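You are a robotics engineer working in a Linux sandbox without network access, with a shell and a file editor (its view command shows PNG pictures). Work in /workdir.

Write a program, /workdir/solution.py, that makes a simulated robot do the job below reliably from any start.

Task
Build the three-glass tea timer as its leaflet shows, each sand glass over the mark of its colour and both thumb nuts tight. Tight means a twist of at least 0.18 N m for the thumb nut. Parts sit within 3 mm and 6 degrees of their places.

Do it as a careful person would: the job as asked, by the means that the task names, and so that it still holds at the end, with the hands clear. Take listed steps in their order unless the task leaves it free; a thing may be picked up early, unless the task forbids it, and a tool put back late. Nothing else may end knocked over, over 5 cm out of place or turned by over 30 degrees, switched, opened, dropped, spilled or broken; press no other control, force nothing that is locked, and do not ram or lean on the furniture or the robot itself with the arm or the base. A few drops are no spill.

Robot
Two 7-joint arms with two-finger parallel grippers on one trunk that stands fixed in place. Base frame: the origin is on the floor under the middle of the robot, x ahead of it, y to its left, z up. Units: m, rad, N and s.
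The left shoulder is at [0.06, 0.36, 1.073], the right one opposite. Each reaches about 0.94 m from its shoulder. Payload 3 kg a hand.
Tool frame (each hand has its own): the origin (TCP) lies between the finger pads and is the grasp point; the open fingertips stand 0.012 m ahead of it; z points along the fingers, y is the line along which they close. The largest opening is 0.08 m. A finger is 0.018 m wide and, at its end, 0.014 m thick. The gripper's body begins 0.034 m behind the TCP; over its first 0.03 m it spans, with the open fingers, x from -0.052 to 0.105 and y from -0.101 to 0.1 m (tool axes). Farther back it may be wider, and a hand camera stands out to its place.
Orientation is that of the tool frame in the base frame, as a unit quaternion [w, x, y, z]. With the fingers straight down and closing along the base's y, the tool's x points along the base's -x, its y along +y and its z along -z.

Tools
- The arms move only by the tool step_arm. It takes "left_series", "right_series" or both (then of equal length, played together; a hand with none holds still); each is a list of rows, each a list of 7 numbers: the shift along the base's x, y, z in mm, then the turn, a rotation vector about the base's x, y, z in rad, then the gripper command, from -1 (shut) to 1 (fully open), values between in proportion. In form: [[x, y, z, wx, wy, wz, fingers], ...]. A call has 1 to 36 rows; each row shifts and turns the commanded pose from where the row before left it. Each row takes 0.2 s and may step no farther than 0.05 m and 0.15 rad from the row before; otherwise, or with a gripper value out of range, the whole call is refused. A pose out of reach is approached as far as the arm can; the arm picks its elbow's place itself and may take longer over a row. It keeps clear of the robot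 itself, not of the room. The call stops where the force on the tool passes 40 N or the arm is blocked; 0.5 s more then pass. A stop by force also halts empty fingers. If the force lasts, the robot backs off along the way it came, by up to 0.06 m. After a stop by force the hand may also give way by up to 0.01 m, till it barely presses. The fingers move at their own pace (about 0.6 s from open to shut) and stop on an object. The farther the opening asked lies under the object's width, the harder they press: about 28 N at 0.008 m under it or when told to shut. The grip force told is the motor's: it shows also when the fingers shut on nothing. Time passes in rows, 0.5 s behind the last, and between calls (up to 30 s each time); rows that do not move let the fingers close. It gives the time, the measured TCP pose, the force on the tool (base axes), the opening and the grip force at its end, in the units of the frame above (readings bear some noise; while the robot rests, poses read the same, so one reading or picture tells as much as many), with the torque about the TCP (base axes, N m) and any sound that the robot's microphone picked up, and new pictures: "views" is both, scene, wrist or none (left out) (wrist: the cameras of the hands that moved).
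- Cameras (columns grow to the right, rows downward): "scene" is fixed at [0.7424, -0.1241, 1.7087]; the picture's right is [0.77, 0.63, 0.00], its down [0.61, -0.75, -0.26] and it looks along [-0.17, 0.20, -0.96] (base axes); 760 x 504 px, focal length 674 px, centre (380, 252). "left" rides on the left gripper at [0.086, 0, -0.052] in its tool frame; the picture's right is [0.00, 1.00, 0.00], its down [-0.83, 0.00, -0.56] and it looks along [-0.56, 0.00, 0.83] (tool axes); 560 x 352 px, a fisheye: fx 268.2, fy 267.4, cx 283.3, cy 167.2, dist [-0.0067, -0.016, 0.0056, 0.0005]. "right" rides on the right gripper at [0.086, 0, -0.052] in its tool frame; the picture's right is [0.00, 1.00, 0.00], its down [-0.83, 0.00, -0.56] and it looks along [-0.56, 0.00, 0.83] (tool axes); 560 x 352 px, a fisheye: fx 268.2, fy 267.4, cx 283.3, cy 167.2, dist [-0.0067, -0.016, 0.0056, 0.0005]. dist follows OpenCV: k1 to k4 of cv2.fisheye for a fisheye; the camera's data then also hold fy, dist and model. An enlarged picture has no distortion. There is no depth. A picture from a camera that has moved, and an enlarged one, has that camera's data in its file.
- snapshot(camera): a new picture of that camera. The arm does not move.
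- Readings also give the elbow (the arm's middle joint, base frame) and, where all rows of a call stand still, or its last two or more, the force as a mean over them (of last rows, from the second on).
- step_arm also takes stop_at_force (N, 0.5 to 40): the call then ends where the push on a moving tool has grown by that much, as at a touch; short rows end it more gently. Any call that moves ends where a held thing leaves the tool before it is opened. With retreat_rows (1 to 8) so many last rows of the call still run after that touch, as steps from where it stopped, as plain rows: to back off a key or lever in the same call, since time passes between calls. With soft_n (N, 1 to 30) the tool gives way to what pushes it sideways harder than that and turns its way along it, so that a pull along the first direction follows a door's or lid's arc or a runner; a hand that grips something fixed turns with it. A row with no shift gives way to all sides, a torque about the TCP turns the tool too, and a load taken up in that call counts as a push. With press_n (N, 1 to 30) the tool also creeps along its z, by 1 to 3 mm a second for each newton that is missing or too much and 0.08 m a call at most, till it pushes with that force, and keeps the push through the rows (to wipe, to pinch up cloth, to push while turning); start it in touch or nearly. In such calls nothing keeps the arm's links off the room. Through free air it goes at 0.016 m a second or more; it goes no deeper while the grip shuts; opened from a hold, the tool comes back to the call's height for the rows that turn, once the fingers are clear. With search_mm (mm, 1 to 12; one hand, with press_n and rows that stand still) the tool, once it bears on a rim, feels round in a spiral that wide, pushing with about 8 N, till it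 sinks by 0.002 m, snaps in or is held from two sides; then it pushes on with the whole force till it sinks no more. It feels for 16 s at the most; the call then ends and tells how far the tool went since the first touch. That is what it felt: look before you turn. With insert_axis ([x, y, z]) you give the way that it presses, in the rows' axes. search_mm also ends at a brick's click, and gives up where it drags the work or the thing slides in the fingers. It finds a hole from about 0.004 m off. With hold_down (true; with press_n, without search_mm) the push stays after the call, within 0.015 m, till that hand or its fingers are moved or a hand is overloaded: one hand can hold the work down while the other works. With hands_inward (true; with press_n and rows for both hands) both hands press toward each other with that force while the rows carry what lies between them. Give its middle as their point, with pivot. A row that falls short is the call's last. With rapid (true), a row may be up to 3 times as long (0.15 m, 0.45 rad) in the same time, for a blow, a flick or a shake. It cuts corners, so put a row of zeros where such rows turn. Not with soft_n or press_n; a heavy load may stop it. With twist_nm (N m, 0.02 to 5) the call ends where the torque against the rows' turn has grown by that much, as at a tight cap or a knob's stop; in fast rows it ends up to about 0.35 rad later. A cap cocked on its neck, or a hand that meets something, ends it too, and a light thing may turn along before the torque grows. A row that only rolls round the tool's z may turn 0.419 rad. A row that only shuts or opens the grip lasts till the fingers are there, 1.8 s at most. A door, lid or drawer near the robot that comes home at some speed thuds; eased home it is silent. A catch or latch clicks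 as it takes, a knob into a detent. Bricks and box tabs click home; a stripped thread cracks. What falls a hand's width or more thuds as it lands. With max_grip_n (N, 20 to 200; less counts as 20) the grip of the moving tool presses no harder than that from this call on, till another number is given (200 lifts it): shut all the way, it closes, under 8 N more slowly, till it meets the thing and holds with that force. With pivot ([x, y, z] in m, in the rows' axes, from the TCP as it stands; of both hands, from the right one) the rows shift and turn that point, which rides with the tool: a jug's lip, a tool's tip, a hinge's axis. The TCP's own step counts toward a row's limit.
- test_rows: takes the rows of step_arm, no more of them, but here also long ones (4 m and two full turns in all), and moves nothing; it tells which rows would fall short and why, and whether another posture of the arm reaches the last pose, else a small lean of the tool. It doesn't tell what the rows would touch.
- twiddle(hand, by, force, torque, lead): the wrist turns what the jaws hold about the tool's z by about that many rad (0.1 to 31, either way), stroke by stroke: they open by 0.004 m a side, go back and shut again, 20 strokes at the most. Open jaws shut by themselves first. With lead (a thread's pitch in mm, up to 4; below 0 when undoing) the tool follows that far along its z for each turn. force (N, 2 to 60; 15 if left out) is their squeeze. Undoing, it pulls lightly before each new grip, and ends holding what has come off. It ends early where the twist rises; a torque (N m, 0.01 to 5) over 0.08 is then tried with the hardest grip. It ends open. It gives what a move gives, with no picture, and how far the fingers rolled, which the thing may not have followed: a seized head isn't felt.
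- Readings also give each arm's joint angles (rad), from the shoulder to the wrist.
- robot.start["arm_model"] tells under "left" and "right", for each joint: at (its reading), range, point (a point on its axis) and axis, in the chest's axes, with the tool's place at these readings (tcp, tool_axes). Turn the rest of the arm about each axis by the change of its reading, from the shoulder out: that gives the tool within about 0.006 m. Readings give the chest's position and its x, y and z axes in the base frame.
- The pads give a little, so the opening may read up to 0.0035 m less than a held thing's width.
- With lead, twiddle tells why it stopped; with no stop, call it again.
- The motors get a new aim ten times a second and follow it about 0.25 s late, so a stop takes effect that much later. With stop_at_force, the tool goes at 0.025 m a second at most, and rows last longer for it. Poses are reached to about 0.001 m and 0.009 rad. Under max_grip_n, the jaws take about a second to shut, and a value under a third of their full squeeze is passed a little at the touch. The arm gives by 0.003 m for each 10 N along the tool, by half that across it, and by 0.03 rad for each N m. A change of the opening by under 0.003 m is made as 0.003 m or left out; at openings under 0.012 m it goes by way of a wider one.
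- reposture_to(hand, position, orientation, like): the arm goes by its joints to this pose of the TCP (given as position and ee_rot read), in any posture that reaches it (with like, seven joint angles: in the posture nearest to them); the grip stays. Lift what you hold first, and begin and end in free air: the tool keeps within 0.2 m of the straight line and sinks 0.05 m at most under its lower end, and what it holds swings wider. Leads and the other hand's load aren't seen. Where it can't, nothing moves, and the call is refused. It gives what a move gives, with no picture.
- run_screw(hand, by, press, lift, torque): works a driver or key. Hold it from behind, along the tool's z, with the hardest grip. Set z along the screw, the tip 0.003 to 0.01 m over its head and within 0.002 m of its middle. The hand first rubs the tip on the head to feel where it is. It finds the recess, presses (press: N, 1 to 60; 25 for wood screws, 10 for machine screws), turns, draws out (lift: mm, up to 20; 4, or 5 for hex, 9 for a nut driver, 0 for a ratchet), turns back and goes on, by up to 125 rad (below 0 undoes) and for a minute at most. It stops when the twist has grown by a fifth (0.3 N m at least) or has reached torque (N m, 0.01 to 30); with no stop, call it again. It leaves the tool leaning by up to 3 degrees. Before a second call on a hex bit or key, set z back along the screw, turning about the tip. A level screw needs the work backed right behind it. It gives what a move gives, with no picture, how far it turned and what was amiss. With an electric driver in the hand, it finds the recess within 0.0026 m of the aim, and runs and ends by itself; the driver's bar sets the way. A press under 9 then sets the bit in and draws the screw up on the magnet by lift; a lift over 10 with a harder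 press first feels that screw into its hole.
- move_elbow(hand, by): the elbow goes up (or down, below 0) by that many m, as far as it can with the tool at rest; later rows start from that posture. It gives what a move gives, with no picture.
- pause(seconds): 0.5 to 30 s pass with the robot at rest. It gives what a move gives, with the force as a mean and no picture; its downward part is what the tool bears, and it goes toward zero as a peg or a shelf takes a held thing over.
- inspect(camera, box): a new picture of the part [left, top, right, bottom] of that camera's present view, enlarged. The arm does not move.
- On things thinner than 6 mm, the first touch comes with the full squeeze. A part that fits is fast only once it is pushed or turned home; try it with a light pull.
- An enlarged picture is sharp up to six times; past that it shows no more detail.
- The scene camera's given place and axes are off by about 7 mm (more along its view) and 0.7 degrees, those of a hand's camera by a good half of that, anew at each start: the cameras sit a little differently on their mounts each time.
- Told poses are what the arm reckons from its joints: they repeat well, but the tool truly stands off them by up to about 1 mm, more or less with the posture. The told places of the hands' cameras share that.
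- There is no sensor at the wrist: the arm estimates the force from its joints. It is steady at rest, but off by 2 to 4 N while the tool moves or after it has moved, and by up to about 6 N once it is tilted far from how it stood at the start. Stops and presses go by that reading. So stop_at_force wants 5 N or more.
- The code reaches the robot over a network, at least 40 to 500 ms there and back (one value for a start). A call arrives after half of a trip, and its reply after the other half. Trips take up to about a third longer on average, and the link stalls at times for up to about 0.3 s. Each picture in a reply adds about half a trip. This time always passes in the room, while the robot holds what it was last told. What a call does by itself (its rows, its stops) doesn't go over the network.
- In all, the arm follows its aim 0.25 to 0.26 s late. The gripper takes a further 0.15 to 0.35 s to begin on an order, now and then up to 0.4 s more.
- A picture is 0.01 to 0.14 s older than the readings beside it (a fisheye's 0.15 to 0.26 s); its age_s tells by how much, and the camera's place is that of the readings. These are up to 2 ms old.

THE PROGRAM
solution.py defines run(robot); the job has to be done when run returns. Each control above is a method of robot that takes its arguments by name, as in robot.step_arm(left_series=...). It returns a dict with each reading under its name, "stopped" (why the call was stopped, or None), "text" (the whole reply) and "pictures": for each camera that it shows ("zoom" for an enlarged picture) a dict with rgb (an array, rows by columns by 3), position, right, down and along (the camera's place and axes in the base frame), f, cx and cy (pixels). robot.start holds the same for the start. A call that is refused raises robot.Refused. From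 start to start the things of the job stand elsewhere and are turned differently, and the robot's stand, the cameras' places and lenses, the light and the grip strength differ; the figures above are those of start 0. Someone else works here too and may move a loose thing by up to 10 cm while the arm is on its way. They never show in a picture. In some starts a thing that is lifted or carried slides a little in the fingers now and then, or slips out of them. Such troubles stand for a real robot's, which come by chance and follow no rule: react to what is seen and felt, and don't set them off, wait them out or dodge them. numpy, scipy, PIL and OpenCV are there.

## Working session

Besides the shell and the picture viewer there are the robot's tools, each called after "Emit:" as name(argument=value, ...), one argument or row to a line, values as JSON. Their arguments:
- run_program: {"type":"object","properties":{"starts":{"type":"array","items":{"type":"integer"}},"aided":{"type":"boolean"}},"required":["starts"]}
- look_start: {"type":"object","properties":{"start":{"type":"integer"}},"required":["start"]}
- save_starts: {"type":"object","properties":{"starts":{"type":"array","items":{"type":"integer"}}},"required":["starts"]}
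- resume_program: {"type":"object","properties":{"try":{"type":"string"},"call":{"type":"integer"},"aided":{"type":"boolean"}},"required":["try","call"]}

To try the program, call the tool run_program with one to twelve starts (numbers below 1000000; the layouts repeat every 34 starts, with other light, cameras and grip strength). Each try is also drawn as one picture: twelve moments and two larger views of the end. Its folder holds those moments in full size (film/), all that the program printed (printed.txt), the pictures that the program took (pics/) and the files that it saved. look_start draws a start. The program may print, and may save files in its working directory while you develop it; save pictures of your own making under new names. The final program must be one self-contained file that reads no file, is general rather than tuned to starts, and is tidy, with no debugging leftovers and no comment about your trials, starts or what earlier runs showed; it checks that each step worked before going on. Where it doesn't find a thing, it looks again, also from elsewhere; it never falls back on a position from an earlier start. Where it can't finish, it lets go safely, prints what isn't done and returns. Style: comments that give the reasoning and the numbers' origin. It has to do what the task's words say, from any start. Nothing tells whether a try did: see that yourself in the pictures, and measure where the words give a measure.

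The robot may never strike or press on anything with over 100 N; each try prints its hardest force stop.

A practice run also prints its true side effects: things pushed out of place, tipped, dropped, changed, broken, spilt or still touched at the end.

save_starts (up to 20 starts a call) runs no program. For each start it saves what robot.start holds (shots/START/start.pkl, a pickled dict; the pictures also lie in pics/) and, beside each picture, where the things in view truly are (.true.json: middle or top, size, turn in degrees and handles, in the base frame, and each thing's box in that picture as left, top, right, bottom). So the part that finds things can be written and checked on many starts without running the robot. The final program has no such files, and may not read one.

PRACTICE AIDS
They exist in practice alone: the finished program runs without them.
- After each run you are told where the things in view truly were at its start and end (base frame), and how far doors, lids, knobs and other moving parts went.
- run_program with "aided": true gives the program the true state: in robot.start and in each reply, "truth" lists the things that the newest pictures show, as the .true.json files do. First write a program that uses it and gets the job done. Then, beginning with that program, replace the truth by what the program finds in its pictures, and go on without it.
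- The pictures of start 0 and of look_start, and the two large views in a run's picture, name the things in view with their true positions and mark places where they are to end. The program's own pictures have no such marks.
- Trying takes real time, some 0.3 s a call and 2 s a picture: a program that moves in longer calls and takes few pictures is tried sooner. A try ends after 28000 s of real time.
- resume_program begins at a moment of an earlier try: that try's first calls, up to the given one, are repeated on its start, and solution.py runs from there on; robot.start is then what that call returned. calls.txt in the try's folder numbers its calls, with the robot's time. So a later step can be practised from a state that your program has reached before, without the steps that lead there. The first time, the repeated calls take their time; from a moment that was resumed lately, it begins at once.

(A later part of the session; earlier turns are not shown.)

```bash
cd /workdir; head -c 29000 dev/h_job.py
```

```text
# ---------------------------------------------------------------------------- the job
# Where the survey is taken from: x, tilt, and y for each hand. It is moved a little each time it is repeated.
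STATIONS = [(0.42, -15, {"left": 0.28, "right": -0.08}), (0.57, -10, {"left": 0.14, "right": -0.24}),
            (0.70, 0, {"left": 0.26, "right": -0.08})]
STATION_SHIFTS = [(0, 0, 0, 0), (0.04, -0.05, 0.01, 25), (-0.04, 0.04, 0.03, -25), (0.02, 0.08, 0.05, 0)]     # x, y, z, yaw
SURVEY_Z = 1.1      # 0.1 over the leaflet's top
# Where to try a part that has missed its seat: mm along and across the camera's view, which is less sure along it.
PROBES = [(0, 0), (0, 0), (1.5, 0), (-1.5, 0), (0, 1.5), (0, -1.5), (3, 0), (-3, 0)]
# The rod stands 8 mm proud of the bar, and the mouth of the nut takes up nearly 2 of them.
NUT_TRAVEL = 0.0061
WELL_TIGHT = 0.22       # N m: the gauge is good to 0.04
FRICTION_ARM = 0.009    # the fingers slip on the nut at 0.01 N m, or a little less, for each N of grip or press
# A nut that slips rolls along a pad, 7 mm in a stroke this long; from 9 mm on it would roll out of the fingers.
SHORT_STROKE = 30
# How hard (N) the hand presses down in each short stroke: a weak hand gets the nut tight only if it presses too.
# Three strokes do as a rule, and four more where the thread has caught late; the rest are for the gauge.
PRESSES = (0,) * 5 + (12,) * 2 + (15,) * 7
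STIFFNESS = 1850.0      # N/m: a hand that is sent on past a touch presses with about this much


class Job:
    def __init__(self, robot):
        readings = dict(robot.start)
        self.arms = [Arm(robot, name, readings) for name in ("left", "right")]
        self.planner = Planner(self.arms)
        self.bench = None
        self.calibrated = False
        self.surveys = 0
        self.site_checked = False
        self.slack = {}         # for each nut's seat: how high the nut stands over the bar, by the count of its turns
        self.twists = {seat: [] for seat in NUT_SEATS}      # and the twist that it bore, each time that it was tightened

    # ------------------------------------------------------------------------ getting about
    @property
    def holder(self):
        return next((arm for arm in self.arms if arm.load), None)

    def regroup(self, arm):
        """Straight up, and into the easy posture high over the table."""
        arm.fly(arm.aim.at_height(max(ready_pose(arm).p[2], arm.aim.p[2])))
        arm.unwind(ready_pose(arm))

    def park(self, arm):
        """Beside the trunk, where there is no room to roll the wrist."""
        if not arm.waits:
            self.regroup(arm)
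            arm.move(Pose(PARK * [1, arm.side, 1], arm.aim.yaw))
            arm.waits = True

    def use(self, arm):
        """One arm moves at a time; the other waits."""
        self.park(next(other for other in self.arms if other is not arm))
        if arm.waits:
            arm.move(replace(ready_pose(arm), yaw=arm.aim.yaw))
        arm.waits, self.planner.active = False, arm

    def travel(self, arm, goal):
        """Get the hand there, clear of everything. If its joints have wound up, once more from the easy posture."""
        self.use(arm)
        for last in (False, True):
            stop = arm.move(*self.planner.way(self.bench, arm, goal), step=0.02 if arm.load else 0.03)
            self.check_hold(arm)
            if not stop and arm.is_at(goal):
                return
            arm.take_measured_as_aim()
            if last or stop not in (None, "out of reach"):
                self.planner.snags.append((arm, goal))
                raise Lost(f"the {arm.name} hand did not get where it should ({stop or 'it fell short'})")
            self.regroup(arm)

    def check_hold(self, arm):
        if arm.load and not arm.holds(HANDLING[arm.load.kind].width):
            part, arm.load = arm.held, None
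            if part.kind == "base":     # it is looked for where it was last, and the same way round
                self.bench = self.bench.plus(part.settled(self.bench.table))
            raise Lost(f"the {part.name} is not in the fingers")

    def empty_hand(self, arm):
        """Whatever is stuck in the shut fingers, unknown how, is lowered till it rests, and let go."""
        arm.call("pause", seconds=1.0)
        if arm.fingers == -1 and arm["width"] > 0.004:
            arm.take_measured_as_aim()
            arm.lower(arm.position[2] - self.bench.table - 0.02)
            arm.load = None
            arm.set_opening(arm["width"] + 0.016)

    # ------------------------------------------------------------------------ looking
    def take_stock(self):
        """Find everything anew, and calibrate the cameras if that is still to do."""
        *shift, yaw = STATION_SHIFTS[self.surveys % len(STATION_SHIFTS)]
        self.surveys += 1
        views = []
        if self.planner.active:
            if not self.planner.active.load:
                self.empty_hand(self.planner.active)
            self.regroup(self.planner.active)
        for arm in sorted(self.arms, key=lambda arm: arm is not self.planner.active):
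            self.use(arm)
            arm.ask_opening(0.0)        # shut fingers hide least
            for x, tilt, y in STATIONS:
                arm.fly(Pose(np.add((x, y[arm.name], SURVEY_Z), shift), yaw, tilt))
                views.append(look(arm))
            if arm.table_colour is None:
                arm.table_colour, arm.strength = table_colour(views[-len(STATIONS):]), arm["grip_force"]
        if not self.calibrated:
            self.calibrate_cameras(views, yaw)
        survey = Survey(views, self.bench.table)
        held = self.holder.held if self.holder else None
        if held and held.kind == "base":
            return
        base = survey.find_base(self.bench)
        if base is None:
            raise Lost("the base is not to be seen")
        self.bench = survey.inventory(self.bench.plus(base), held)
        self.site_checked = False

    def calibrate_cameras(self, views, yaw):
        survey, decoys = Survey(views, table_height(views)), self.bench.decoys if self.bench else ()
        self.bench = Bench(survey.table, survey.on_table, Part("base", up(survey.table)))
        # As yet the two cameras disagree by up to 1 cm, so one of them judges.
        base = survey.find_base(self.bench, judges=views[-len(STATIONS):], spread=(6, 6, 6, 0, 0, 3), decoys=decoys)
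        if base is None:
            raise Lost("the base is not to be seen")
        heights = []
        for arm in sorted(self.arms, key=lambda arm: arm is not self.planner.active):
            self.use(arm)
            outward = (base.p - arm.shoulder) * [1, 1, 0]
            spot = base.p - unit(outward) * max(np.linalg.norm(outward) - 0.73, 0)
            arm.fly(Pose(spot + up(0.35), arm.own_yaw(spot)))
            close = [look(arm, Part("pads", arm.position, arm.orientation).corners())]
            for height, swing in ((0.29, 80), (0.2, 0), (0.2, -80), (0.2, -160)):       # the rods are 0.126 tall
                arm.move(arm.within_reach(Pose(spot + up(height), arm.own_yaw(spot) + arm.side * swing + yaw / 2)))
                close.append(look(arm, base.corners(), 0.02))
            base, share = calibrate(arm, close, base)
            if share < 0.62:        # a true fit gets 0.7 and more, a false one 0.55 at most
                self.bench = replace(self.bench, decoys=(base,))
                raise Lost(f"the {arm.name} camera could not be calibrated")
            heights.append(base.p[2])
        self.calibrated = True
        self.bench = replace(self.bench, table=np.mean(heights), base=replace(base, p=np.r_[base.p[:2], np.mean(heights)]))

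    def around(self, arm, parts):
        """What may hide the parts."""
        return [thing for thing in self.bench.things if thing not in parts] + ([arm.held] if arm.load else [])

    def see_timer(self, arm, view):
        """Measure the timer anew, first close to where it was. Gives whether it was there."""
        for spread in ((2.5, 2.5, 0.5, 0, 0, 1.5), (6, 6, 0.5, 0, 0, 6)):
            timer, share = fit([view], self.bench.timer, spread, self.around(arm, self.bench.timer))
            if share > SEEN:
                self.bench = self.bench.plus(timer[0])
                return True
        return False

    def see_load(self, arm, view):
        """Measure how the part sits in the fingers: as it was grasped, unless it has plainly slid. One that
        was picked up lying may also have swung down about the closing line."""
        frame, held = turn_z(arm.aim.yaw), arm.held
        swings = range(-90, 91, 15) if abs(upright_tilt(arm.load)) > 45 else (0,)
        guesses = [moved([held], np.r_[0, 0, 0, 0, np.radians(swing), 0], arm.position, frame) for swing in swings]
        firm = fit([view], [held], (0.7, 0.3, 1.5, 0.5, 0.7, 0.5), pivot=arm.position, frame=frame)
        slid = likelier(*(fit([view], guess, (3, 0.5, 7, 1, 7, 1), pivot=arm.position, frame=frame) for guess in guesses))
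        [part], share = slid if slid[1] > firm[1] + 0.1 else firm
        if share > SEEN:
            arm.load = part.seen_from(arm.position, arm.orientation)

    def follow_timer(self, arm):
        """Look for the timer round where it was, with whatever the hand holds."""
        views, was = [], self.bench.base.p
        for dx, dy in ((-0.1, 0.08), (0.0, 0.0), (-0.1, -0.08)):
            self.travel(arm, arm.within_reach(replace(arm.aim, p=was + [dx, dy, 0.33])))
            views.append(look(arm))
        base = Survey(views, self.bench.table).find_base(self.bench)
        if base is None:
            raise Lost("the base is not where it was")
        self.bench = self.bench.plus(base)

    def read_marks(self):
        sights = {side: self.planner.side_view(self.bench, side) for side in (-1, 1)}
        for side in sorted(filter(sights.get, sights), key=lambda side: sights[side][0] is not self.planner.active):
            arm, pose = sights[side]
            self.travel(arm, pose)
            view = look(arm, self.bench.base.corners())
            marks = marks_seen(view, self.bench.base, side) if self.see_timer(arm, view) else ()
            if marks:
                self.bench = replace(self.bench, marks=marks)
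                return
            self.planner.snags.append((arm, pose))
        raise Lost("the colour marks could not be read")

    def examine(self, part):
        """Look closely at a part that has been moved or has fallen."""
        sight, views = self.planner.round_views(self.bench, part), []
        for pose in sight[1] if sight else ():
            self.use(sight[0])
            sight[0].ask_opening(0.0)
            self.travel(sight[0], pose)
            views.append(look(sight[0], part.corners(), 0.03))
        self.bench = self.bench.without(part)
        found = how_it_rests(views, part, self.bench) if views else None
        if found is None:
            self.bench = replace(self.bench, decoys=(*self.bench.decoys, part))
            raise Lost(f"what looked like the {part.name} is none")
        seats = [seat for seat in self.bench.next_seats() if seat.kind != "nut" and found.lean < 5
                 and np.linalg.norm(self.bench.on(seat).p - found.p) < 0.004]
        self.bench = self.bench.plus(found, *seats[:1])

    # ------------------------------------------------------------------------ moving parts
    def pick(self, move):
        arm, part, how = move.arm, move.part, HANDLING[move.part.kind]
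        self.use(arm)
        arm.ask_opening(how.opening)
        self.travel(arm, move.pick.shifted(up(how.look)))
        view = look(arm, part.corners(), 0.02)
        parts = self.bench.timer if part.kind == "base" else [part]
        turn = 3 if part.kind in ("bar", "base") else 8 * part.lies
        [found, *_], share = fit([view], parts, (4, 4, 0.5, 0, 0, turn), self.around(arm, parts))
        if share < SEEN:
            raise Lost(f"the {part.name} is not where it was")
        turn = found.R @ part.R.T
        grasp = replace(move.pick, p=found.p + turn @ (move.pick.p - part.p), yaw=move.pick.yaw + heading(turn[:, 0]))
        arm.move(grasp.shifted(up(how.look)))
        missing = arm.lower(how.look)
        if missing > 0.003:
            self.planner.snags.append((arm, grasp))
            arm.move(grasp.shifted(up(how.look)), step=0.01)
            raise Lost(f"the fingers met something on their way down to the {part.name}")
        load = found.seen_from(grasp.p, grasp.R) if part.kind == "base" else move.load
        arm.settle(grasp.shifted(up(missing)))
        arm.set_opening(0.0)
        if not arm.holds(how.width):
            self.planner.snags.append((arm, grasp))
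            self.let_go(arm, how)
            raise Lost(f"the {part.name} was not caught")
        arm.load = replace(load, p=load.p - up(missing) @ grasp.R)
        self.bench = self.bench.without(part)
        arm.move(arm.aim.shifted(up(lift_of(part))), step=0.008)
        self.check_hold(arm)

    def let_go(self, arm, how):
        arm.load = None
        arm.set_opening(how.opening)
        arm.move(arm.aim.shifted(up(how.look)), step=0.01)

    def put_down(self, move):
        arm, target, yaw = move.arm, move.target, move.place.yaw
        self.travel(arm, pose_for(arm.load, target, yaw).shifted(up(0.03)))
        for _ in range(3 if target.kind in ("pillar", "glass") else 0):     # these stay standing only if let go upright
            self.see_load(arm, look(arm, arm.held.corners()))
            planned = arm.aim.tilt
            arm.move(pose_for(arm.load, target, yaw).shifted(up(0.03)), turn=5)
            if abs(arm.aim.tilt - planned) < 5:
                break
        arm.lower(0.034)
        self.check_hold(arm)
        if target.kind == "base":       # which end is which matters for the seats
            target = replace(target, R=turn_z(arm.held.yaw))
        self.bench = self.bench.plus(target.settled(self.bench.table))
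        self.let_go(arm, HANDLING[target.kind])

    def line_up(self, move):
        """Measure the timer and the held part from over its seat. Gives whether the timer was there."""
        arm = move.arm
        hover = pose_for(arm.load, self.bench.on(move.seat, HOVER), move.place.yaw)
        if move.seat.kind == "bar":     # it would hide the timer, so it is held off to one side
            sides = [hover.shifted(up(0.03) + turn_z(hover.yaw) @ [0, y, 0]) for y in (-0.1, 0.1, -0.07, 0.07)]
            hover = min(sides, key=lambda pose: round(self.planner.pose_cost(self.bench, arm, pose, BAR_SIZE[1], 0.0)))
        self.travel(arm, hover)
        view = look(arm, np.vstack([self.bench.base.corners(), arm.held.corners()]))
        self.check_hold(arm)
        self.see_load(arm, view)
        return self.see_timer(arm, view)

    def fit_in(self, move):
        arm, seat, how = move.arm, move.seat, HANDLING[move.seat.kind]
        for probe in PROBES:
            if not self.line_up(move):
                return self.follow_timer(arm)
            offset = turn_z(move.place.yaw) @ [*probe, 0] / 1000
            hover, ready = (pose_for(arm.load, self.bench.on(seat, height), move.place.yaw).shifted(offset)
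                            for height in (HOVER, how.entry + 0.004))
            arm.move(hover.at_height(arm.aim.p[2]), hover, step=0.02)
            seated = arm.lower(hover.p[2] - ready.p[2]) < 0.001
            self.check_hold(arm)
            if seated:
                arm.settle(ready, arm.load.p)
                if seat.kind == "nut" and self.start_nut(move):
                    return None
                if seat.kind != "nut" and self.push_home(arm, how):
                    return self.leave_seated(arm, seat)
            self.check_hold(arm)
            arm.move(arm.aim.at_height(hover.p[2]), step=0.01)
        self.planner.snags.append((arm, move.place))
        return None

    def push_home(self, arm, how):
        """From 4 mm over the entry, slowly through it, then 2 mm past the seat. Gives whether it got there."""
        return arm.lower(0.009, step=0.002) < 0.002 and arm.lower(how.entry - how.rest - 0.003) < 0.0045

    def see_seated(self, arm, seat, height=None):
        """Measure the timer and the part in its seat. Gives how far that is off its place, and its share."""
        view = look(arm, np.vstack([self.bench.base.corners(), self.bench.on(seat).corners()]))
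        timer_seen = self.see_timer(arm, view)
        [found], share = fit([view], [self.bench.on(seat, height)], (0.7, 0.7, 3, 1, 1, 1), self.bench.emptied(seat).things)
        if not timer_seen and share < SEEN:
            raise Lost("the timer is not where it was")
        return found.p - self.bench.on(seat).p, share

    def leave_seated(self, arm, seat):
        self.bench = self.bench.plus(arm.held, seat)
        self.let_go(arm, HANDLING[seat.kind])
        offset, share = self.see_seated(arm, seat)
        if share < SEEN or np.linalg.norm(offset) > 0.003:
            self.bench = self.bench.emptied(seat)
            raise Lost(f"the {seat.name} is not in its seat")

    # ------------------------------------------------------------------------ the nuts
    def start_nut(self, move):
        """Set the nut on its rod, give it one stroke and try it with a light pull, which lifts
        that end of the timer if the thread has caught. Gives whether it has."""
        arm, seat = move.arm, move.seat
        arm.lower(0.011, step=0.002)
        arm.move(arm.aim.shifted(up(-0.001)))
        self.check_hold(arm)
        nut, start = arm.load.carried_by(arm.aim.p, arm.aim.R), arm.aim.yaw
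        stroke = [pose_for(arm.load, replace(nut, R=np.eye(3)), start - angle).shifted(up(-NUT_PITCH * angle / 360))
                  for angle in np.arange(7.5, move.stroke + 1, 7.5)]
        arm.move(*stroke, turn=8)
        arm.move(stroke[-1].shifted(up(0.007)), step=0.002)
        rod = self.bench.base.point(seat.x, 0, ROD_TOP)
        view = look(arm, self.bench.base.corners())
        [base, *_], share = fit([view], self.bench.timer, (1, 1, 4, 1, 1.5, 4), self.around(arm, self.bench.timer), rod, self.bench.base.R)
        if arm.holds(HANDLING["nut"].width):        # or else it has drawn itself out of the fingers, and was fast, too
            if share > SEEN and base.point(seat.x, 0, ROD_TOP)[2] - rod[2] < 0.002:
                return False
            arm.move(stroke[-1].shifted(up(0.001)), step=0.002)
        self.bench, self.slack[seat] = self.bench.plus(nut, seat), NUT_TRAVEL - NUT_PITCH * move.stroke / 360
        self.let_go(arm, HANDLING["nut"])
        self.check_nut(arm, seat)
        return True

    def check_nut(self, arm, seat):
        """The camera tells its height to 0.7 mm only, so the count stands unless the two plainly disagree."""
        offset, share = self.see_seated(arm, seat, BAR_TOP + NUT_TRAVEL / 2)
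        if share < PERHAPS:
            self.bench = self.bench.emptied(seat)
            raise Lost("there is no nut on the rod")
        if abs(offset[2] - self.slack[seat]) > 0.002:
            self.slack[seat] = np.clip(offset[2] - 0.0007, 0, NUT_TRAVEL)

    def slide_timer(self, arm, poses, goal):
        how, was = HANDLING["bar"], self.bench.base
        self.use(arm)
        arm.ask_opening(how.opening)
        self.travel(arm, poses[0].shifted(up(0.05)))
        if not self.see_timer(arm, look(arm, was.corners())):
            raise Lost("the timer is not where it was")
        poses = [replace(pose, p=pose.p + self.bench.base.p - was.p, yaw=pose.yaw + wrap(self.bench.base.yaw - was.yaw)) for pose in poses]
        arm.move(poses[0].shifted(up(0.05)))
        if arm.lower(0.05) < 0.003:
            arm.settle(poses[0])
            arm.set_opening(0.0)
            if arm.holds(how.width):
                held = self.bench.base.seen_from(arm.position, turn_z(arm.aim.yaw))
                arm.move(*poses[1:], step=0.004, turn=3)
                self.bench = self.bench.plus(held.carried_by(arm.position, turn_z(arm.aim.yaw)).settled(self.bench.table))
        self.let_go(arm, replace(how, look=0.05))
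        if not self.see_timer(arm, look(arm, goal.corners())) or flat_distance(self.bench.base.point(ROD_X), goal.point(ROD_X)) > 0.01:
            self.planner.snags.append((arm, poses[0]))
            raise Lost("the timer did not slide along")

    def press(self, arm, force):
        """Each pad has a step at the TCP's level. Gripped below it, the nut bears a press on that step."""
        before, level, press = arm["wrist_force"][2], arm.aim.p[2], 0.0
        for _ in range(3):
            if abs(force - press) > 1.5 and level - arm.aim.p[2] < 0.012:
                arm.move(arm.aim.shifted(up((press - force) / STIFFNESS)), step=0.003)
                press = arm.call("pause", seconds=0.5)[f"{arm.name}_wrist_force"][2] - before

    def stroke(self, plan, seat, yaw, angle, press=0):
        """Grip the nut, turn it and let go. Gives the twist at the end. The wrist's own reading is far too coarse, but
        the helper feels how the timer's far end presses on it, a known lever away. What it reads jumps by 1 or 2 N now
        and then, so only a push counts that has come with the stroke and goes with the grip, and that the grip can give."""
        arm, how = plan.arm, HANDLING["nut"]
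        self.see_timer(arm, look(arm))
        grasp = Pose(self.bench.on(seat).p + how.holds[0] + up(self.slack[seat] + (0.0035 if press else 0.001)), yaw)
        arm.move(replace(grasp, yaw=arm.aim.yaw))
        arm.move(grasp, turn=20)
        arm.settle(grasp)
        forces = [plan.helper["wrist_force"]]
        arm.set_opening(0.0)
        if not arm.holds(how.width):
            raise Lost("the nut was not caught")
        most = FRICTION_ARM * (arm["grip_force"] + press)
        self.press(arm, press)
        advance = min(NUT_PITCH * angle / 360, self.slack[seat])
        stop = arm.move(replace(arm.aim.shifted(up(-advance)), yaw=arm.aim.yaw - angle), turn=15 if advance else 5)
        self.slack[seat] -= advance
        if stop or arm.position[2] - FINGERTIP < self.bench.table + BAR_TOP + 0.001:      # on the bar, they turn that instead
            most = self.slack[seat] = 0.0
        forces.append(plan.helper["wrist_force"])
        arm.ease_off()
        arm.set_opening(0.036)
        before, during, after = np.array([*forces, plan.helper["wrist_force"]]) @ swing_of(self.bench.base, seat)
        return min(2 * ROD_X * (during - max(before, after)), most)

    def screw_home(self, plan, seat):
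        """Long strokes while the nut runs free, then short ones; its twist grows by 0.005 N m a degree. For those the
        fingers close across the timer, as it pushes back that way. Gives the second highest twist: one may be a fluke."""
        while self.slack[seat] > NUT_PITCH / 36:
            self.stroke(plan, seat, plan.first.yaw, min(plan.stroke, 360 * self.slack[seat] / NUT_PITCH))
        self.slack[seat], twists = 0.0, [0.0, 0.0]
        for press in PRESSES:
            if twists[-2] < WELL_TIGHT:
                yaws = plan.first.yaw - np.arange(0, plan.stroke - SHORT_STROKE + 1, 5)
                yaw = min(yaws, key=lambda yaw: round(abs(wrap(yaw - SHORT_STROKE / 2 - self.bench.base.yaw, 180))))
                twists = sorted([*twists, self.stroke(plan, seat, yaw, SHORT_STROKE, press)])
        return twists[-2]

    def tighten(self, seats):
        """Tighten the one of those nuts that is easier to get at."""
        plan, seat = min(((self.planner.tightening(self.bench, seat), seat) for seat in seats), key=lambda way: way[0].cost)
        if plan.slide:
            self.slide_timer(*plan.slide)
            plan = self.planner.steadied(self.bench, seat)
        if plan.arm is None:
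            raise Lost("the two hands cannot get at the timer together")
        arm, helper = plan.arm, plan.helper
        self.use(helper)
        helper.ask_opening(0.0)
        self.regroup(helper)        # from any other posture, its elbow may swing far out as the hand leans over
        self.travel(helper, plan.stop.shifted(up(0.05)))
        if helper.lower(0.05) > 0.003:
            self.planner.snags.append((helper, plan.stop))
            raise Lost("the fingers met something on their way down beside the bar")
        helper.waits, self.bench = True, replace(self.bench, helper=helper.balls(plan.stop))
        try:
            self.use(arm)
            arm.ask_opening(HANDLING["nut"].opening)
            self.travel(arm, plan.first.shifted(up(0.04)))
            self.check_nut(arm, seat)
            arm.move(replace(plan.first, p=self.bench.on(seat).p + HANDLING["nut"].holds[0] + up(0.04)))
            arm.lower(0.039 - self.slack[seat])
            twist = self.screw_home(plan, seat)
            self.let_go(arm, HANDLING["nut"])
            self.check_nut(arm, seat)
            if self.slack[seat] > NUT_PITCH:
                raise Lost("the nut has not come down on the bar")
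            self.twists[seat].append(twist)
        finally:        # whatever has happened, the hands leave one after the other
            arm.ease_off()
            arm.set_opening(HANDLING["nut"].opening)
            self.park(arm)
            helper.waits, self.planner.active = False, helper
            self.bench = replace(self.bench, helper=np.zeros((0, 4)))
            helper.move(plan.stop.shifted(0.004 * swing_of(self.bench.base, seat)), plan.stop.shifted(up(0.05)), step=0.01)

    # ------------------------------------------------------------------------ all of it
    def slack_nuts(self):
        """Those that are not shown to be tight, and have not had three tries."""
        return [seat for seat, twists in self.twists.items() if max(twists, default=0.0) < TIGHT and len(twists) < 3]

    def next_step(self):
        if not self.bench.empty_seats():
            return self.tighten(self.slack_nuts())
        if self.holder:
            return self.go_on_with_load(self.holder)
        seats, move = self.bench.next_seats(), None
        doubtful = [part for part in self.bench.loose if part.name == seats[0].name and not part.sure]
        if doubtful:
            return self.examine(doubtful[0])
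        if not self.site_checked and all(seat.kind == "pillar" for seat in self.bench.filled):      # glasses would fall out
            self.site_checked, move = True, self.planner.base_move(self.bench)
        if not move and not self.bench.marks and seats[0].kind == "glass":
            return self.read_marks()
        move = move or self.planner.step(self.bench)[0]
        if move.arm is None:
            raise Lost(f"no {seats[0].name} is to be seen within reach")
        self.pick(move)
        return self.fit_in(move) if move.seat else self.put_down(move)

    def go_on_with_load(self, arm):
        move = self.planner.step(self.bench, arm.held)[0] if arm.load.kind != "base" else Move()
        return self.fit_in(move) if move.seat else self.put_down(move) if move.arm else self.put_away(arm)

    def put_away(self, arm):
        """Set the load down wherever there is room."""
        held = arm.held
        move = self.planner.carry(self.bench, held, self.planner.places(self.bench, held, 10) or [held.settled(self.bench.table)])
        return self.put_down(move) if move.arm else self.empty_hand(arm)

    def work(self):
        lost = True
        for _ in range(80):     # it takes a dozen steps when nothing goes amiss
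            try:
                if lost:
                    self.take_stock()
                lost = False
                self.next_step()
            except Lost as trouble:
                print(f"Looking again: {trouble}.")
                lost = True
            if self.surveys > 14 or not self.slack_nuts():
                break

    def finish(self):
        """Leave the hands empty and clear, and tell how things stand."""
        try:
            if self.holder:
                self.put_away(self.holder)
        except Lost:
            self.empty_hand(self.planner.active)
        for arm in sorted(self.arms, key=lambda arm: arm is not self.planner.active):
            self.park(arm)
        if self.bench is None:
            return print("Not done: nothing of the timer was found.")
        to_do = [f"fit a {seat.name}" for seat in self.bench.empty_seats()]
        twists = [max(twists, default=0.0) for twists in self.twists.values()]
        to_do += ["tighten a nut" for twist in twists if twist < TIGHT]
        if to_do:
            return print(f"Not done, or not shown to be: {', '.join(to_do)}.")
        return print(f"The timer is built; its nuts bore {' and '.join(f'{twist:.2f}' for twist in twists)} N m.")


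def run(robot):
    job = Job(robot)
    job.work()
    job.finish()
```

```bash
cd /workdir; tail -c +29001 dev/h_job.py; cat dev/z_dev.py
```

```text
# ======== development wrapper
import sys, time, pickle, traceback, os
np.set_printoptions(suppress=True, precision=4, linewidth=200)
CAP = 1700; LOG = []; STATE = dict(t=0.0, n=0, calls=0, truth={}, job=None)
def log(*a):
    with open('log.txt', 'a') as f: f.write(f"[{STATE['t']:.0f} #{STATE['calls']}] " + ' '.join(str(x) for x in a) + '\n')
_call = Arm.call
def call(self, control, **k):
    try: r = _call(self, control, **k)
    except Lost as e: log('   refused', str(e)[:200]); raise
    STATE['t'] = r.get('t', STATE['t']); STATE['calls'] += 1
    if r.get('truth'): STATE['truth'] = r['truth']
    if r.get('stopped'): log('   stop', self.name, self['position'], self['wrist_force'], r['stopped'][:70])
    if STATE['t'] > CAP: raise TimeoutError('dev cap')
    if control == 'reposture_to': log('   reposture', self.name, self['position'], self['joint angles'], self['elbow'])
    txt = r.get('text', '')
    out = self.side * (self['elbow'][1] - self.shoulder[1])
    if out > 0.045 and self['elbow'][0] > 0.05 and out > STATE.get('out', 0) + 0.01: log('   elbow', self.name, self['elbow'], self['position'], round(self.aim.yaw), round(self.aim.tilt))
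    STATE['out'] = out
    for line in txt.splitlines():
        if any(w in line.lower() for w in ('sound', 'heard', 'fell short', 'out of reach', 'thud', 'click', 'crack', 'leant')): log('   text', line[:200])
    return r
Arm.call = call
NAMES = {'base': 'timer base', 'pillar': 'timer pillar', 'bar': 'timer top bar', 'nut': 'thumb nut'}
HALF = {'base': 0.063, 'pillar': 0.045, 'bar': 0.005, 'nut': 0.008, 'glass': 0.0525}
def nearest_truth(p):
    n = NAMES.get(p.kind) or f'{p.colour} sand glass'; c = p.point(0, 0, HALF[p.kind])
    T = [t for t in STATE['truth'] or [] if t['name'] == n]
    return (min(T, key=lambda t: np.linalg.norm(c - t['centre'])), c) if T else (None, c)
def vs_truth(p):
    if p.kind not in HALF: return ''
    t, c = nearest_truth(p)
    if not t: return ''
    return f"err {np.round(1000 * (c - t['centre']), 1)}" + (f" {wrap(p.yaw - t['yaw'], 180):.1f}" if p.kind in ('base', 'bar') else '') + (f" tilt {t['tilt']}" if t.get('tilt') else '')
def overlay(view, parts, others):
    im = (np.clip(view.rgb[:, :, ::-1] / 255, 0, 1) ** 0.7 * 255).astype(np.uint8).copy()
    for o in all_outlines([view], parts, others):
        for u in view.pixels(o.points): cv2.circle(im, tuple(int(v) for v in np.round(u * 16)), 12, (0, 255, 0), -1, cv2.LINE_AA, 4)
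    return im
pk = lambda L: [(q.kind, q.p, q.R, q.colour) for q in L]
def pv(v):
    pic = dict(v.picture); pic['rgb'] = cv2.imencode('.jpg', pic['rgb'], [1, 97])[1]
    return dict(pic=pic, hand=v.arm.name, err=v.arm.camera_error, col=v.arm.table_colour, w=v.opening)
_fit = fit
def fit(views, parts, spread, others=(), pivot=None, frame=np.eye(3)):
    out, share = _fit(views, parts, spread, others, pivot, frame)
    who = sys._getframe(1).f_code.co_name
    if who in ('pick', 'see_timer', 'see_load', 'see_seated', 'start_nut'):
        STATE['n'] += 1; n = STATE['n']
        d = (out[0].p - parts[0].p) @ frame * 1000; r = np.degrees(Rotation.from_matrix(out[0].R @ parts[0].R.T).as_rotvec()) @ frame
        log(f'   fit{n} {who} {parts[0].name} {share:.2f} d {np.round(d, 1)} r {np.round(r, 1)}', vs_truth(out[0]))
        cv2.imwrite(f'fit{n:03d}.jpg', overlay(views[0], out, others))
        pickle.dump(dict(pv(views[0]), parts=pk(parts), others=pk(others), spread=spread, pivot=pivot, frame=frame, truth=STATE['truth']), open(f'fit{n:03d}.pkl', 'wb'))
    return out, share
_hir = how_it_rests
def how_it_rests(views, part, bench):
    t0 = time.process_time(); r = _hir(views, part, bench); STATE['n'] += 1; n = STATE['n']
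    log(f'   rest{n}', part.name, part.middle, f'lean {part.lean:.0f} ->', (r.middle, f'lean {r.lean:.0f}', vs_truth(r)) if r else None, f'cpu {time.process_time() - t0:.0f}')
    for i, v in enumerate(views): cv2.imwrite(f'rest{n:03d}_{i}.jpg', overlay(v, [r or part], bench.timer))
    pickle.dump(dict(views=[pv(v) for v in views], part=pk([part]), table=bench.table, timer=pk(bench.timer), loose=pk(bench.loose), fixtures=pk(bench.fixtures), truth=STATE['truth']), open(f'rest{n:03d}.pkl', 'wb'))
    return r
def traced(cls, name, show):
    f = getattr(cls, name)
    def g(self, *a, **k):
        t0 = time.process_time(); r = f(self, *a, **k); log(name, show(self, r, *a), f'cpu {time.process_time() - t0:.0f}' if time.process_time() - t0 > 3 else ''); return r
    setattr(cls, name, g)
def fm(m): return 'none' if m is None or m.arm is None else f"{m.arm.name} {m.part.name} {m.part.middle} lean {m.part.lean:.0f} -> {m.seat or (m.target.middle, round(m.target.lean))} tilt {m.pick.tilt if m.pick else 0:.0f}>{m.place.tilt:.0f} yaw {m.pick.yaw if m.pick else 0:.0f}>{m.place.yaw:.0f} cost {m.cost:.1f}"
def before(cls, name, show):
    f = getattr(cls, name)
    def g(self, *a, **k):
        log('>', name, show(self, *a)); return f(self, *a, **k)
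    setattr(cls, name, g)
def rel(s, seat):
    (n, _), (b, _) = nearest_truth(s.bench.on(seat)), nearest_truth(s.bench.base)
    return f"rel {wrap(n['yaw'] - b['yaw']):.1f} nz {n['centre'][2]:.4f} byaw {b['yaw']:.1f}" if n and b else ''
before(Job, 'pick', lambda s, m: fm(m)); before(Job, 'fit_in', lambda s, m: ''); before(Job, 'put_down', lambda s, m: fm(m)); before(Job, 'tighten', lambda s, m: m)
before(Job, 'follow_timer', lambda s, m: ''); before(Job, 'examine', lambda s, p: (p.name, p.middle, round(p.lean))); before(Job, 'take_stock', lambda s: ''); before(Job, 'finish', lambda s: '')
traced(Job, 'pick', lambda s, r, m: (m.arm['width'], m.arm['grip_force']))
traced(Job, 'read_marks', lambda s, r: s.bench.marks)
traced(Job, 'start_nut', lambda s, r, m: (r, m.arm['position'], m.stroke, rel(s, m.seat)))
def stroke_show(s, r, p, seat, yaw, angle, press=0):
    return f"{angle:.0f} P{press} T {r:.3f} slack {s.slack[seat]:.4f} z {p.arm['position'][2]} {rel(s, seat)} Fh {p.helper['wrist_force']} g {STATE.get('g')}"
traced(Job, 'stroke', stroke_show)
_press = Job.press
def press(s, a, f):
    _press(s, a, f); STATE['g'] = a['grip_force']
    if f: log('press', f"{f} z {a['position'][2]} F {a['wrist_force']}")
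Job.press = press
traced(Job, 'check_nut', lambda s, r, a, seat: f"{s.slack[seat]:.4f} {rel(s, seat)}")
traced(Job, 'slide_timer', lambda s, r, a, poses, goal: f"{a.name} goal {goal.p} {goal.yaw:.0f} got {s.bench.base.p} {s.bench.base.yaw:.0f}")
def fs(p): return 'none' if p.arm is None else f"{p.arm.name} cost {p.cost:.1f} first {p.first.p} {p.first.yaw:.0f} stroke {p.stroke} stop {p.stop.p} {p.stop.yaw:.0f} {p.stop.tilt:.0f}" + (f" slide {p.slide[0].name} {p.slide[2].p} {p.slide[2].yaw:.0f}" if p.slide else '')
before(Job, 'screw_home', lambda s, p, seat: (fs(p), seat.x))
traced(Job, 'tighten', lambda s, r, seats: s.twists.values())
traced(Job, 'take_stock', lambda s, r: ([a.strength for a in s.arms], [(p.name, p.middle.round(3), round(p.lean), p.sure, vs_truth(p)) for p in s.bench.loose if not p.sure]))
traced(Arm, 'lower', lambda s, r, d, **k: f"{d:.4f} missing {r:.4f} at {s['position']} F {s['wrist_force']}")
traced(Arm, 'settle', lambda s, r, pose, point=np.zeros(3): f"miss {np.round(1000 * (pose.p + pose.R @ point - s.position - s.orientation @ point), 1)} {np.round(np.degrees(Rotation.from_matrix(pose.R @ s.orientation.T).as_rotvec()), 1)}")
traced(Planner, 'base_move', lambda s, r, b: fm(r))
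traced(Survey, 'find', lambda s, r, model, *a: f"{model[0].name} z {model[0].p[2]:.3f} lean {model[0].lean:.0f} {r[1]:.2f} " + (f"{r[0][0].p} {r[0][0].yaw:.0f}" if r[0] else ''))
_cal = calibrate
def calibrate(arm, views, base):
    b, q = _cal(arm, views, base); log('calibrate', arm.name, f'{q:.2f}', arm.camera_error, b.p, vs_truth(b)); return b, q
_inv = Survey.inventory
def inventory(self, bench, held):
    b = _inv(self, bench, held); k = STATE['job'].surveys
    im = np.zeros((300, 400, 3), np.uint8); im[b.on_table > 0] = 80
    for pts, col in [(b.clutter, (0, 0, 255))] + [(p.surface(), (255, 128, 0) if p in b.fixtures else (0, 255, 0)) for p in b.things]:
        for x in pts: cv2.circle(im, (int((x[1] + 0.6) / CELL), int((x[0] - 0.2) / CELL)), int(col[2] > 0), col, -1)
    cv2.imwrite(f'map{k}.png', im)
    for i, v in enumerate(self.views): cv2.imwrite(f'survey{k}_{i}.jpg', overlay(v, [*b.timer, *b.loose], b.fixtures))
    pickle.dump(dict(views=[dict(pic=v.picture, hand=v.arm.name, err=v.arm.camera_error, col=v.arm.table_colour, w=v.opening) for v in self.views], table=self.table, timer=pk(b.timer), fixtures=pk(b.fixtures), loose=pk(b.loose), filled=[(s.kind, s.x, s.colour) for s in b.filled], marks=b.marks, clutter=b.clutter, on_table=b.on_table, truth=STATE['truth']), open(f'survey{k}.pkl', 'wb'))
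    return b
Survey.inventory = inventory
_init = Job.__init__
def init(self, robot): _init(self, robot); STATE['job'] = self
Job.__init__ = init
_print = print
def print(*a): log('PRINT', *a); _print(f"[{STATE['t']:.0f}]", *a)
_run = run
def run(robot):
    try: _run(robot)
    except Exception: print(traceback.format_exc()[-700:])
```

```bash
cd /workdir; grep -nE "elbow|leant|reposture|^\[[0-9]+ #[0-9]+\] > |PRINT|stop" runs/026_start32/log.txt | cut -c1-220 | head -90
```

```text
1:[0 #0] > take_stock 
2:[3 #2]    reposture right [0.5605, -0.22, 1.1494] [0.218, -0.129, 0.051, 2.014, 0.009, 1.257, 0.265] [0.0991, -0.3469, 1.3971]
3:[18 #14]    reposture left [0.5594, 0.2206, 1.1504] [0.307, -0.133, -0.033, 2.018, -0.007, 1.257, 0.279] [0.0991, 0.351, 1.3971]
6:[63 #42]    reposture right [0.5602, -0.2207, 1.1503] [0.211, -0.134, 0.058, 2.019, 0.007, 1.251, 0.264] [0.098, -0.347, 1.3968]
21:[87 #59] > pick right pillar [ 0.8168 -0.0226  0.7873] lean 0 -> Seat(kind='pillar', x=0.064, colour='') tilt 20>20 yaw 30>37 cost 1.1
22:[109 #61]    reposture left [0.5594, 0.2201, 1.1499] [0.234, -0.133, 0.038, 2.018, 0.003, 1.257, 0.274] [0.0978, 0.3479, 1.397]
27:[129 #74] > fit_in 
36:[152 #89] > pick left pillar [0.8787 0.0089 0.7873] lean 0 -> Seat(kind='pillar', x=-0.064, colour='') tilt -33>-33 yaw -210>-23 cost 3.7
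37:[156 #91]    reposture right [0.5604, -0.2198, 1.1499] [0.141, -0.134, 0.124, 2.019, 0.021, 1.25, 0.253] [0.097, -0.3449, 1.3969]
42:[181 #104] > fit_in 
53:[211 #122] > pick left green glass [ 0.5078 -0.0488  0.7878] lean 0 -> Seat(kind='glass', x=-0.032, colour='green') tilt 0>0 yaw -30>-23 cost 0.2
58:[226 #133] > fit_in 
64:[245 #144]    stop left [0.6163, 0.0906, 0.8309] [3.0, -0.2, 2.7] stopped in row 1 (left hand): the force on the tool changed by as much
65:[247 #146]    stop left [0.6164, 0.0908, 0.8309] [1.0, 0.7, 3.0] stopped in row 2 (left hand): the force on the tool changed by as much
69:[251 #150] > pick left yellow glass [ 0.3734 -0.0545  0.7878] lean 0 -> Seat(kind='glass', x=0.0, colour='yellow') tilt 0>0 yaw -15>-38 cost 0.2
74:[266 #160] > fit_in 
80:[283 #168]    stop left [0.6352, 0.0657, 0.8312] [0.5, -0.9, 2.8] stopped in row 1 (left hand): the force on the tool changed by as much
81:[286 #170]    stop left [0.6354, 0.0659, 0.8313] [2.5, 1.0, 2.2] stopped in row 2 (left hand): the force on the tool changed by as much
85:[290 #174] > pick left red glass [ 0.4397 -0.0517  0.7878] lean 0 -> Seat(kind='glass', x=0.032, colour='red') tilt 0>0 yaw -45>-38 cost 0.2
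90:[305 #185] > fit_in 
99:[328 #200] > pick left bar [0.4461 0.1458 0.7513] lean 0 -> Seat(kind='bar', x=0.0, colour='') tilt 0>0 yaw -18>-53 cost 0.3
104:[346 #211] > fit_in 
110:[362 #222]    stop left [0.6371, 0.0652, 0.8445] [0.4, 1.7, 2.4] stopped in row 4 (left hand): the force on the tool changed by as much
111:[364 #224]    stop left [0.6371, 0.0649, 0.8445] [0.1, -0.4, 1.7] stopped in row 2 (left hand): the force on the tool changed by as much
115:[369 #228] > pick left nut [0.7438 0.1958 0.7383] lean 0 -> Seat(kind='nut', x=0.064, colour='') tilt 0>0 yaw -45>61 cost 0.3
116:[373 #229]    elbow left [0.3669, 0.4341, 1.1578] [0.7447, 0.1963, 0.7947] -53 0
121:[385 #239] > fit_in 
127:[401 #249]    stop left [0.674, 0.0139, 0.8687] [2.4, 0.2, 3.1] stopped in row 5 (left hand): the force on the tool changed by as much
128:[404 #251]    stop left [0.6741, 0.0138, 0.8687] [1.3, 0.1, 4.1] stopped in row 4 (left hand): the force on the tool changed by as much
135:[422 #261] > pick left nut [0.6888 0.2084 0.7383] lean 0 -> Seat(kind='nut', x=-0.064, colour='') tilt 0>0 yaw 60>65 cost 0.4
136:[431 #262]    elbow left [0.336, 0.494, 1.184] [0.6891, 0.2066, 0.8418] -209 0
141:[445 #273] > fit_in 
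146:[459 #283]    stop left [0.5968, 0.1124, 0.868] [0.9, -1.5, -0.1] stopped in row 5 (left hand): the force on the tool changed by as much
147:[461 #285]    stop left [0.5972, 0.1129, 0.8683] [0.4, -0.6, 0.7] stopped in row 4 (left hand): the force on the tool changed by as much
149:[468 #287]    elbow left [0.3349, 0.4931, 1.1899] [0.5966, 0.1125, 0.8677] 65 0
155:[477 #295] > tighten [Seat(kind='nut', x=-0.064, colour=''), Seat(kind='nut', x=0.064, colour='')]
156:[483 #297]    stop left [0.5698, 0.1838, 1.2669] [0.6, -0.2, -1.1] stopped (left hand): the arm was blocked; the commanded pose is now th
157:[483 #297]    reposture left [0.5698, 0.1838, 1.2669] [1.862, -0.648, -1.119, 1.766, -0.606, 1.499, -1.412] [0.1769, 0.494, 1.3471]
158:[483 #297]    elbow left [0.1769, 0.494, 1.3471] [0.5698, 0.1838, 1.2669] -160 0
159:[483 #297]    text the left forearm leant on something, up to 65 N
160:[485 #298]    stop left [0.5314, 0.2124, 1.2576] [-0.8, -2.1, 1.4] stopped in row 3 (left hand): the arm was blocked (forearm on somethin
161:[485 #298]    text the left forearm leant on something, up to 87 N
162:[489 #301]    reposture right [0.5601, -0.2195, 1.1505] [0.183, -0.131, 0.086, 2.014, 0.012, 1.258, 0.262] [0.0981, -0.346, 1.3971]
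164:[497 #304]    elbow left [0.1691, 0.497, 1.3491] [0.5614, 0.2204, 1.1487] -125 0
165:[497 #304]    text the left forearm leant on something, up to 16 N
166:[504 #305]    text the left forearm leant on something, up to 24 N
171:[508 #309] > screw_home ('left cost 0.4 first [0.5957 0.1124 0.8641] 65 stroke 225 stop [ 0.6472 -0.0177  0.8524] -52 -60', -0.064)
174:[521 #319]    elbow left [0.3311, 0.4871, 1.2048] [0.5954, 0.1143, 0.8691] 65 0
178:[536 #330]    elbow left [0.3299, 0.4878, 1.2039] [0.596, 0.1149, 0.869] 65 0
182:[551 #341]    elbow left [0.3311, 0.4892, 1.202] [0.5952, 0.1152, 0.8677] 65 0
186:[564 #349]    elbow left [0.3309, 0.488, 1.203] [0.5954, 0.1157, 0.8676] 65 0
190:[580 #360]    elbow left [0.3308, 0.4899, 1.2011] [0.5949, 0.1158, 0.8665] 65 0
194:[595 #371]    elbow left [0.3311, 0.4898, 1.2] [0.5956, 0.1162, 0.8669] 65 0
198:[611 #382]    elbow left [0.332, 0.4912, 1.1981] [0.5966, 0.1169, 0.8652] 65 0
202:[626 #393]    elbow left [0.332, 0.4908, 1.198] [0.596, 0.1176, 0.8652] 65 0
206:[642 #404]    elbow left [0.3269, 0.4779, 1.2199] [0.5966, 0.1174, 0.8641] 65 0
210:[653 #415]    elbow left [0.323, 0.467, 1.2349] [0.5962, 0.1178, 0.8647] -40 0
214:[664 #426]    elbow left [0.3221, 0.4671, 1.236] [0.5959, 0.1172, 0.8641] -40 0
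218:[673 #434]    elbow left [0.322, 0.4679, 1.235] [0.5958, 0.1182, 0.8645] -40 0
222:[681 #442]    stop left [0.5956, 0.1176, 0.8639] [0.8, -0.1, 2.1] stopped in row 2 (left hand): the force on the tool passed its limit a
226:[692 #453]    elbow left [0.323, 0.469, 1.2341] [0.596, 0.1183, 0.864] -40 0
231:[705 #461]    reposture left [0.5599, 0.2204, 1.1496] [0.34, -0.133, -0.065, 2.018, -0.005, 1.255, 0.279] [0.099, 0.3519, 1.3969]
233:[710 #463] > tighten [Seat(kind='nut', x=0.064, colour='')]
234:[714 #465]    reposture right [0.5601, -0.2207, 1.1498] [0.122, -0.129, 0.141, 2.012, 0.019, 1.26, 0.255] [0.0979, -0.344, 1.397]
235:[721 #469]    reposture left [0.5596, 0.2201, 1.1495] [0.302, -0.131, -0.028, 2.016, -0.002, 1.258, 0.274] [0.0989, 0.35, 1.3971]
241:[745 #477] > screw_home ('right cost 0.6 first [0.6648 0.0093 0.8639] 211 stroke 270 stop [0.6288 0.1463 0.8533] -87 45', 0.064)
330:[1082 #751]    reposture right [0.5597, -0.2205, 1.1495] [0.206, -0.131, 0.063, 2.016, 0.01, 1.258, 0.264] [0.098, -0.3469, 1.397]
332:[1086 #753] > tighten [Seat(kind='nut', x=0.064, colour='')]
333:[1092 #755]    reposture left [0.56, 0.2198, 1.1504] [0.325, -0.133, -0.051, 2.016, -0.002, 1.255, 0.276] [0.099, 0.351, 1.3971]
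340:[1114 #763] > screw_home ('right cost 0.6 first [ 0.6781 -0.0033  0.8633] 210 stroke 270 stop [0.6666 0.1379 0.8526] -97 45', 0.064)
407:[1319 #947]    reposture right [0.5603, -0.22, 1.1497] [0.283, -0.131, -0.009, 2.016, -0.003, 1.257, 0.278] [0.099, -0.3489, 1.3971]
409:[1324 #949] > tighten [Seat(kind='nut', x=0.064, colour='')]
410:[1330 #951]    reposture left [0.5596, 0.2201, 1.1502] [0.323, -0.134, -0.047, 2.019, -0.009, 1.253, 0.276] [0.099, 0.3509, 1.3969]
416:[1353 #959] > screw_home ('right cost 0.3 first [ 0.678  -0.0009  0.8634] 210 stroke 270 stop [0.6692 0.1388 0.8527] -70 45', 0.064)
435:[1418 #1018]    reposture right [0.5596, -0.2208, 1.1505] [0.3, -0.134, -0.028, 2.018, -0.003, 1.255, 0.281] [0.0981, -0.3509, 1.3969]
437:[1422 #1020] > finish 
438:[1428 #1022]    reposture left [0.5597, 0.2201, 1.1499] [0.288, -0.131, -0.012, 2.016, -0.005, 1.257, 0.274] [0.0991, 0.3499, 1.397]
439:[1430 #1023] PRINT The timer is built; its nuts bore 0.24 and 0.26 N m.
```

```bash
cd /workdir; grep -hE "elbow" runs/026_start*/log.txt runs/025_start*/log.txt 2>/dev/null | wc -l; grep -cE "   elbow" runs/026_start*/log.txt; grep -E "leant" runs/02*/log.txt | cut -c1-260; cat tmp/h2.py | head -60
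```

```text
19
runs/026_start1/log.txt:0
runs/026_start11/log.txt:0
runs/026_start15/log.txt:0
runs/026_start19/log.txt:1
runs/026_start20/log.txt:0
runs/026_start24/log.txt:0
runs/026_start29/log.txt:0
runs/026_start3/log.txt:0
runs/026_start30/log.txt:0
runs/026_start32/log.txt:18
runs/026_start4/log.txt:0
runs/026_start9/log.txt:0
runs/026_start32/log.txt:[483 #297]    text the left forearm leant on something, up to 65 N
runs/026_start32/log.txt:[485 #298]    text the left forearm leant on something, up to 87 N
runs/026_start32/log.txt:[497 #304]    text the left forearm leant on something, up to 16 N
runs/026_start32/log.txt:[504 #305]    text the left forearm leant on something, up to 24 N
exec(open('/workdir/dev/off.py').read())
D=pickle.load(open('/workdir/runs/024_start12/data.pkl','rb'))
st=pickle.load(open('/workdir/shots/12/start.pkl','rb'))
class R: start=st
rd=dict(st); arms={n:Arm(R,n,rd) for n in ('left','right')}
def fk(name,q):
    m=D['model'][name]; P=np.array(m['point'],float); A=np.array(m['axis'],float); t=np.array(m['tcp'],float)
    for i in range(7):
        Rr=Rotation.from_rotvec(A[i]*(q[i]-m['at'][i])).as_matrix()
        P[i+1:]=P[i]+(P[i+1:]-P[i])@Rr.T; A[i+1:]=A[i+1:]@Rr.T; t=P[i]+Rr@(t-P[i])
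    return P+D['chest'],A,t+D['chest']
if __name__=='__main__':
  print({k:np.round(v,3).tolist() for k,v in D['model']['left'].items() if k in('point','axis','at')})
  print({k:np.round(v,3).tolist() for k,v in D['model']['right'].items() if k in('axis','at')})
  for o in D['out']:
    a=arms[o['arm']]; pose=Pose(o['p'],o['yaw'],o['tilt']); P,A,t=fk(o['arm'],o['q']); e,w=a.joints(pose)
    print(o['arm'][0],o['p'][:2].round(2),f"yaw {o['yaw']-a.own_yaw(pose.p):.0f} t {o['tilt']}",'elbow',np.round(o['elbow'],2),'err',np.round(1000*(o['elbow']-e)),'wrist err',np.round(1000*(P[5]-w)),'q5 %.2f'%o['q'][4],o['stop'] or '')
```

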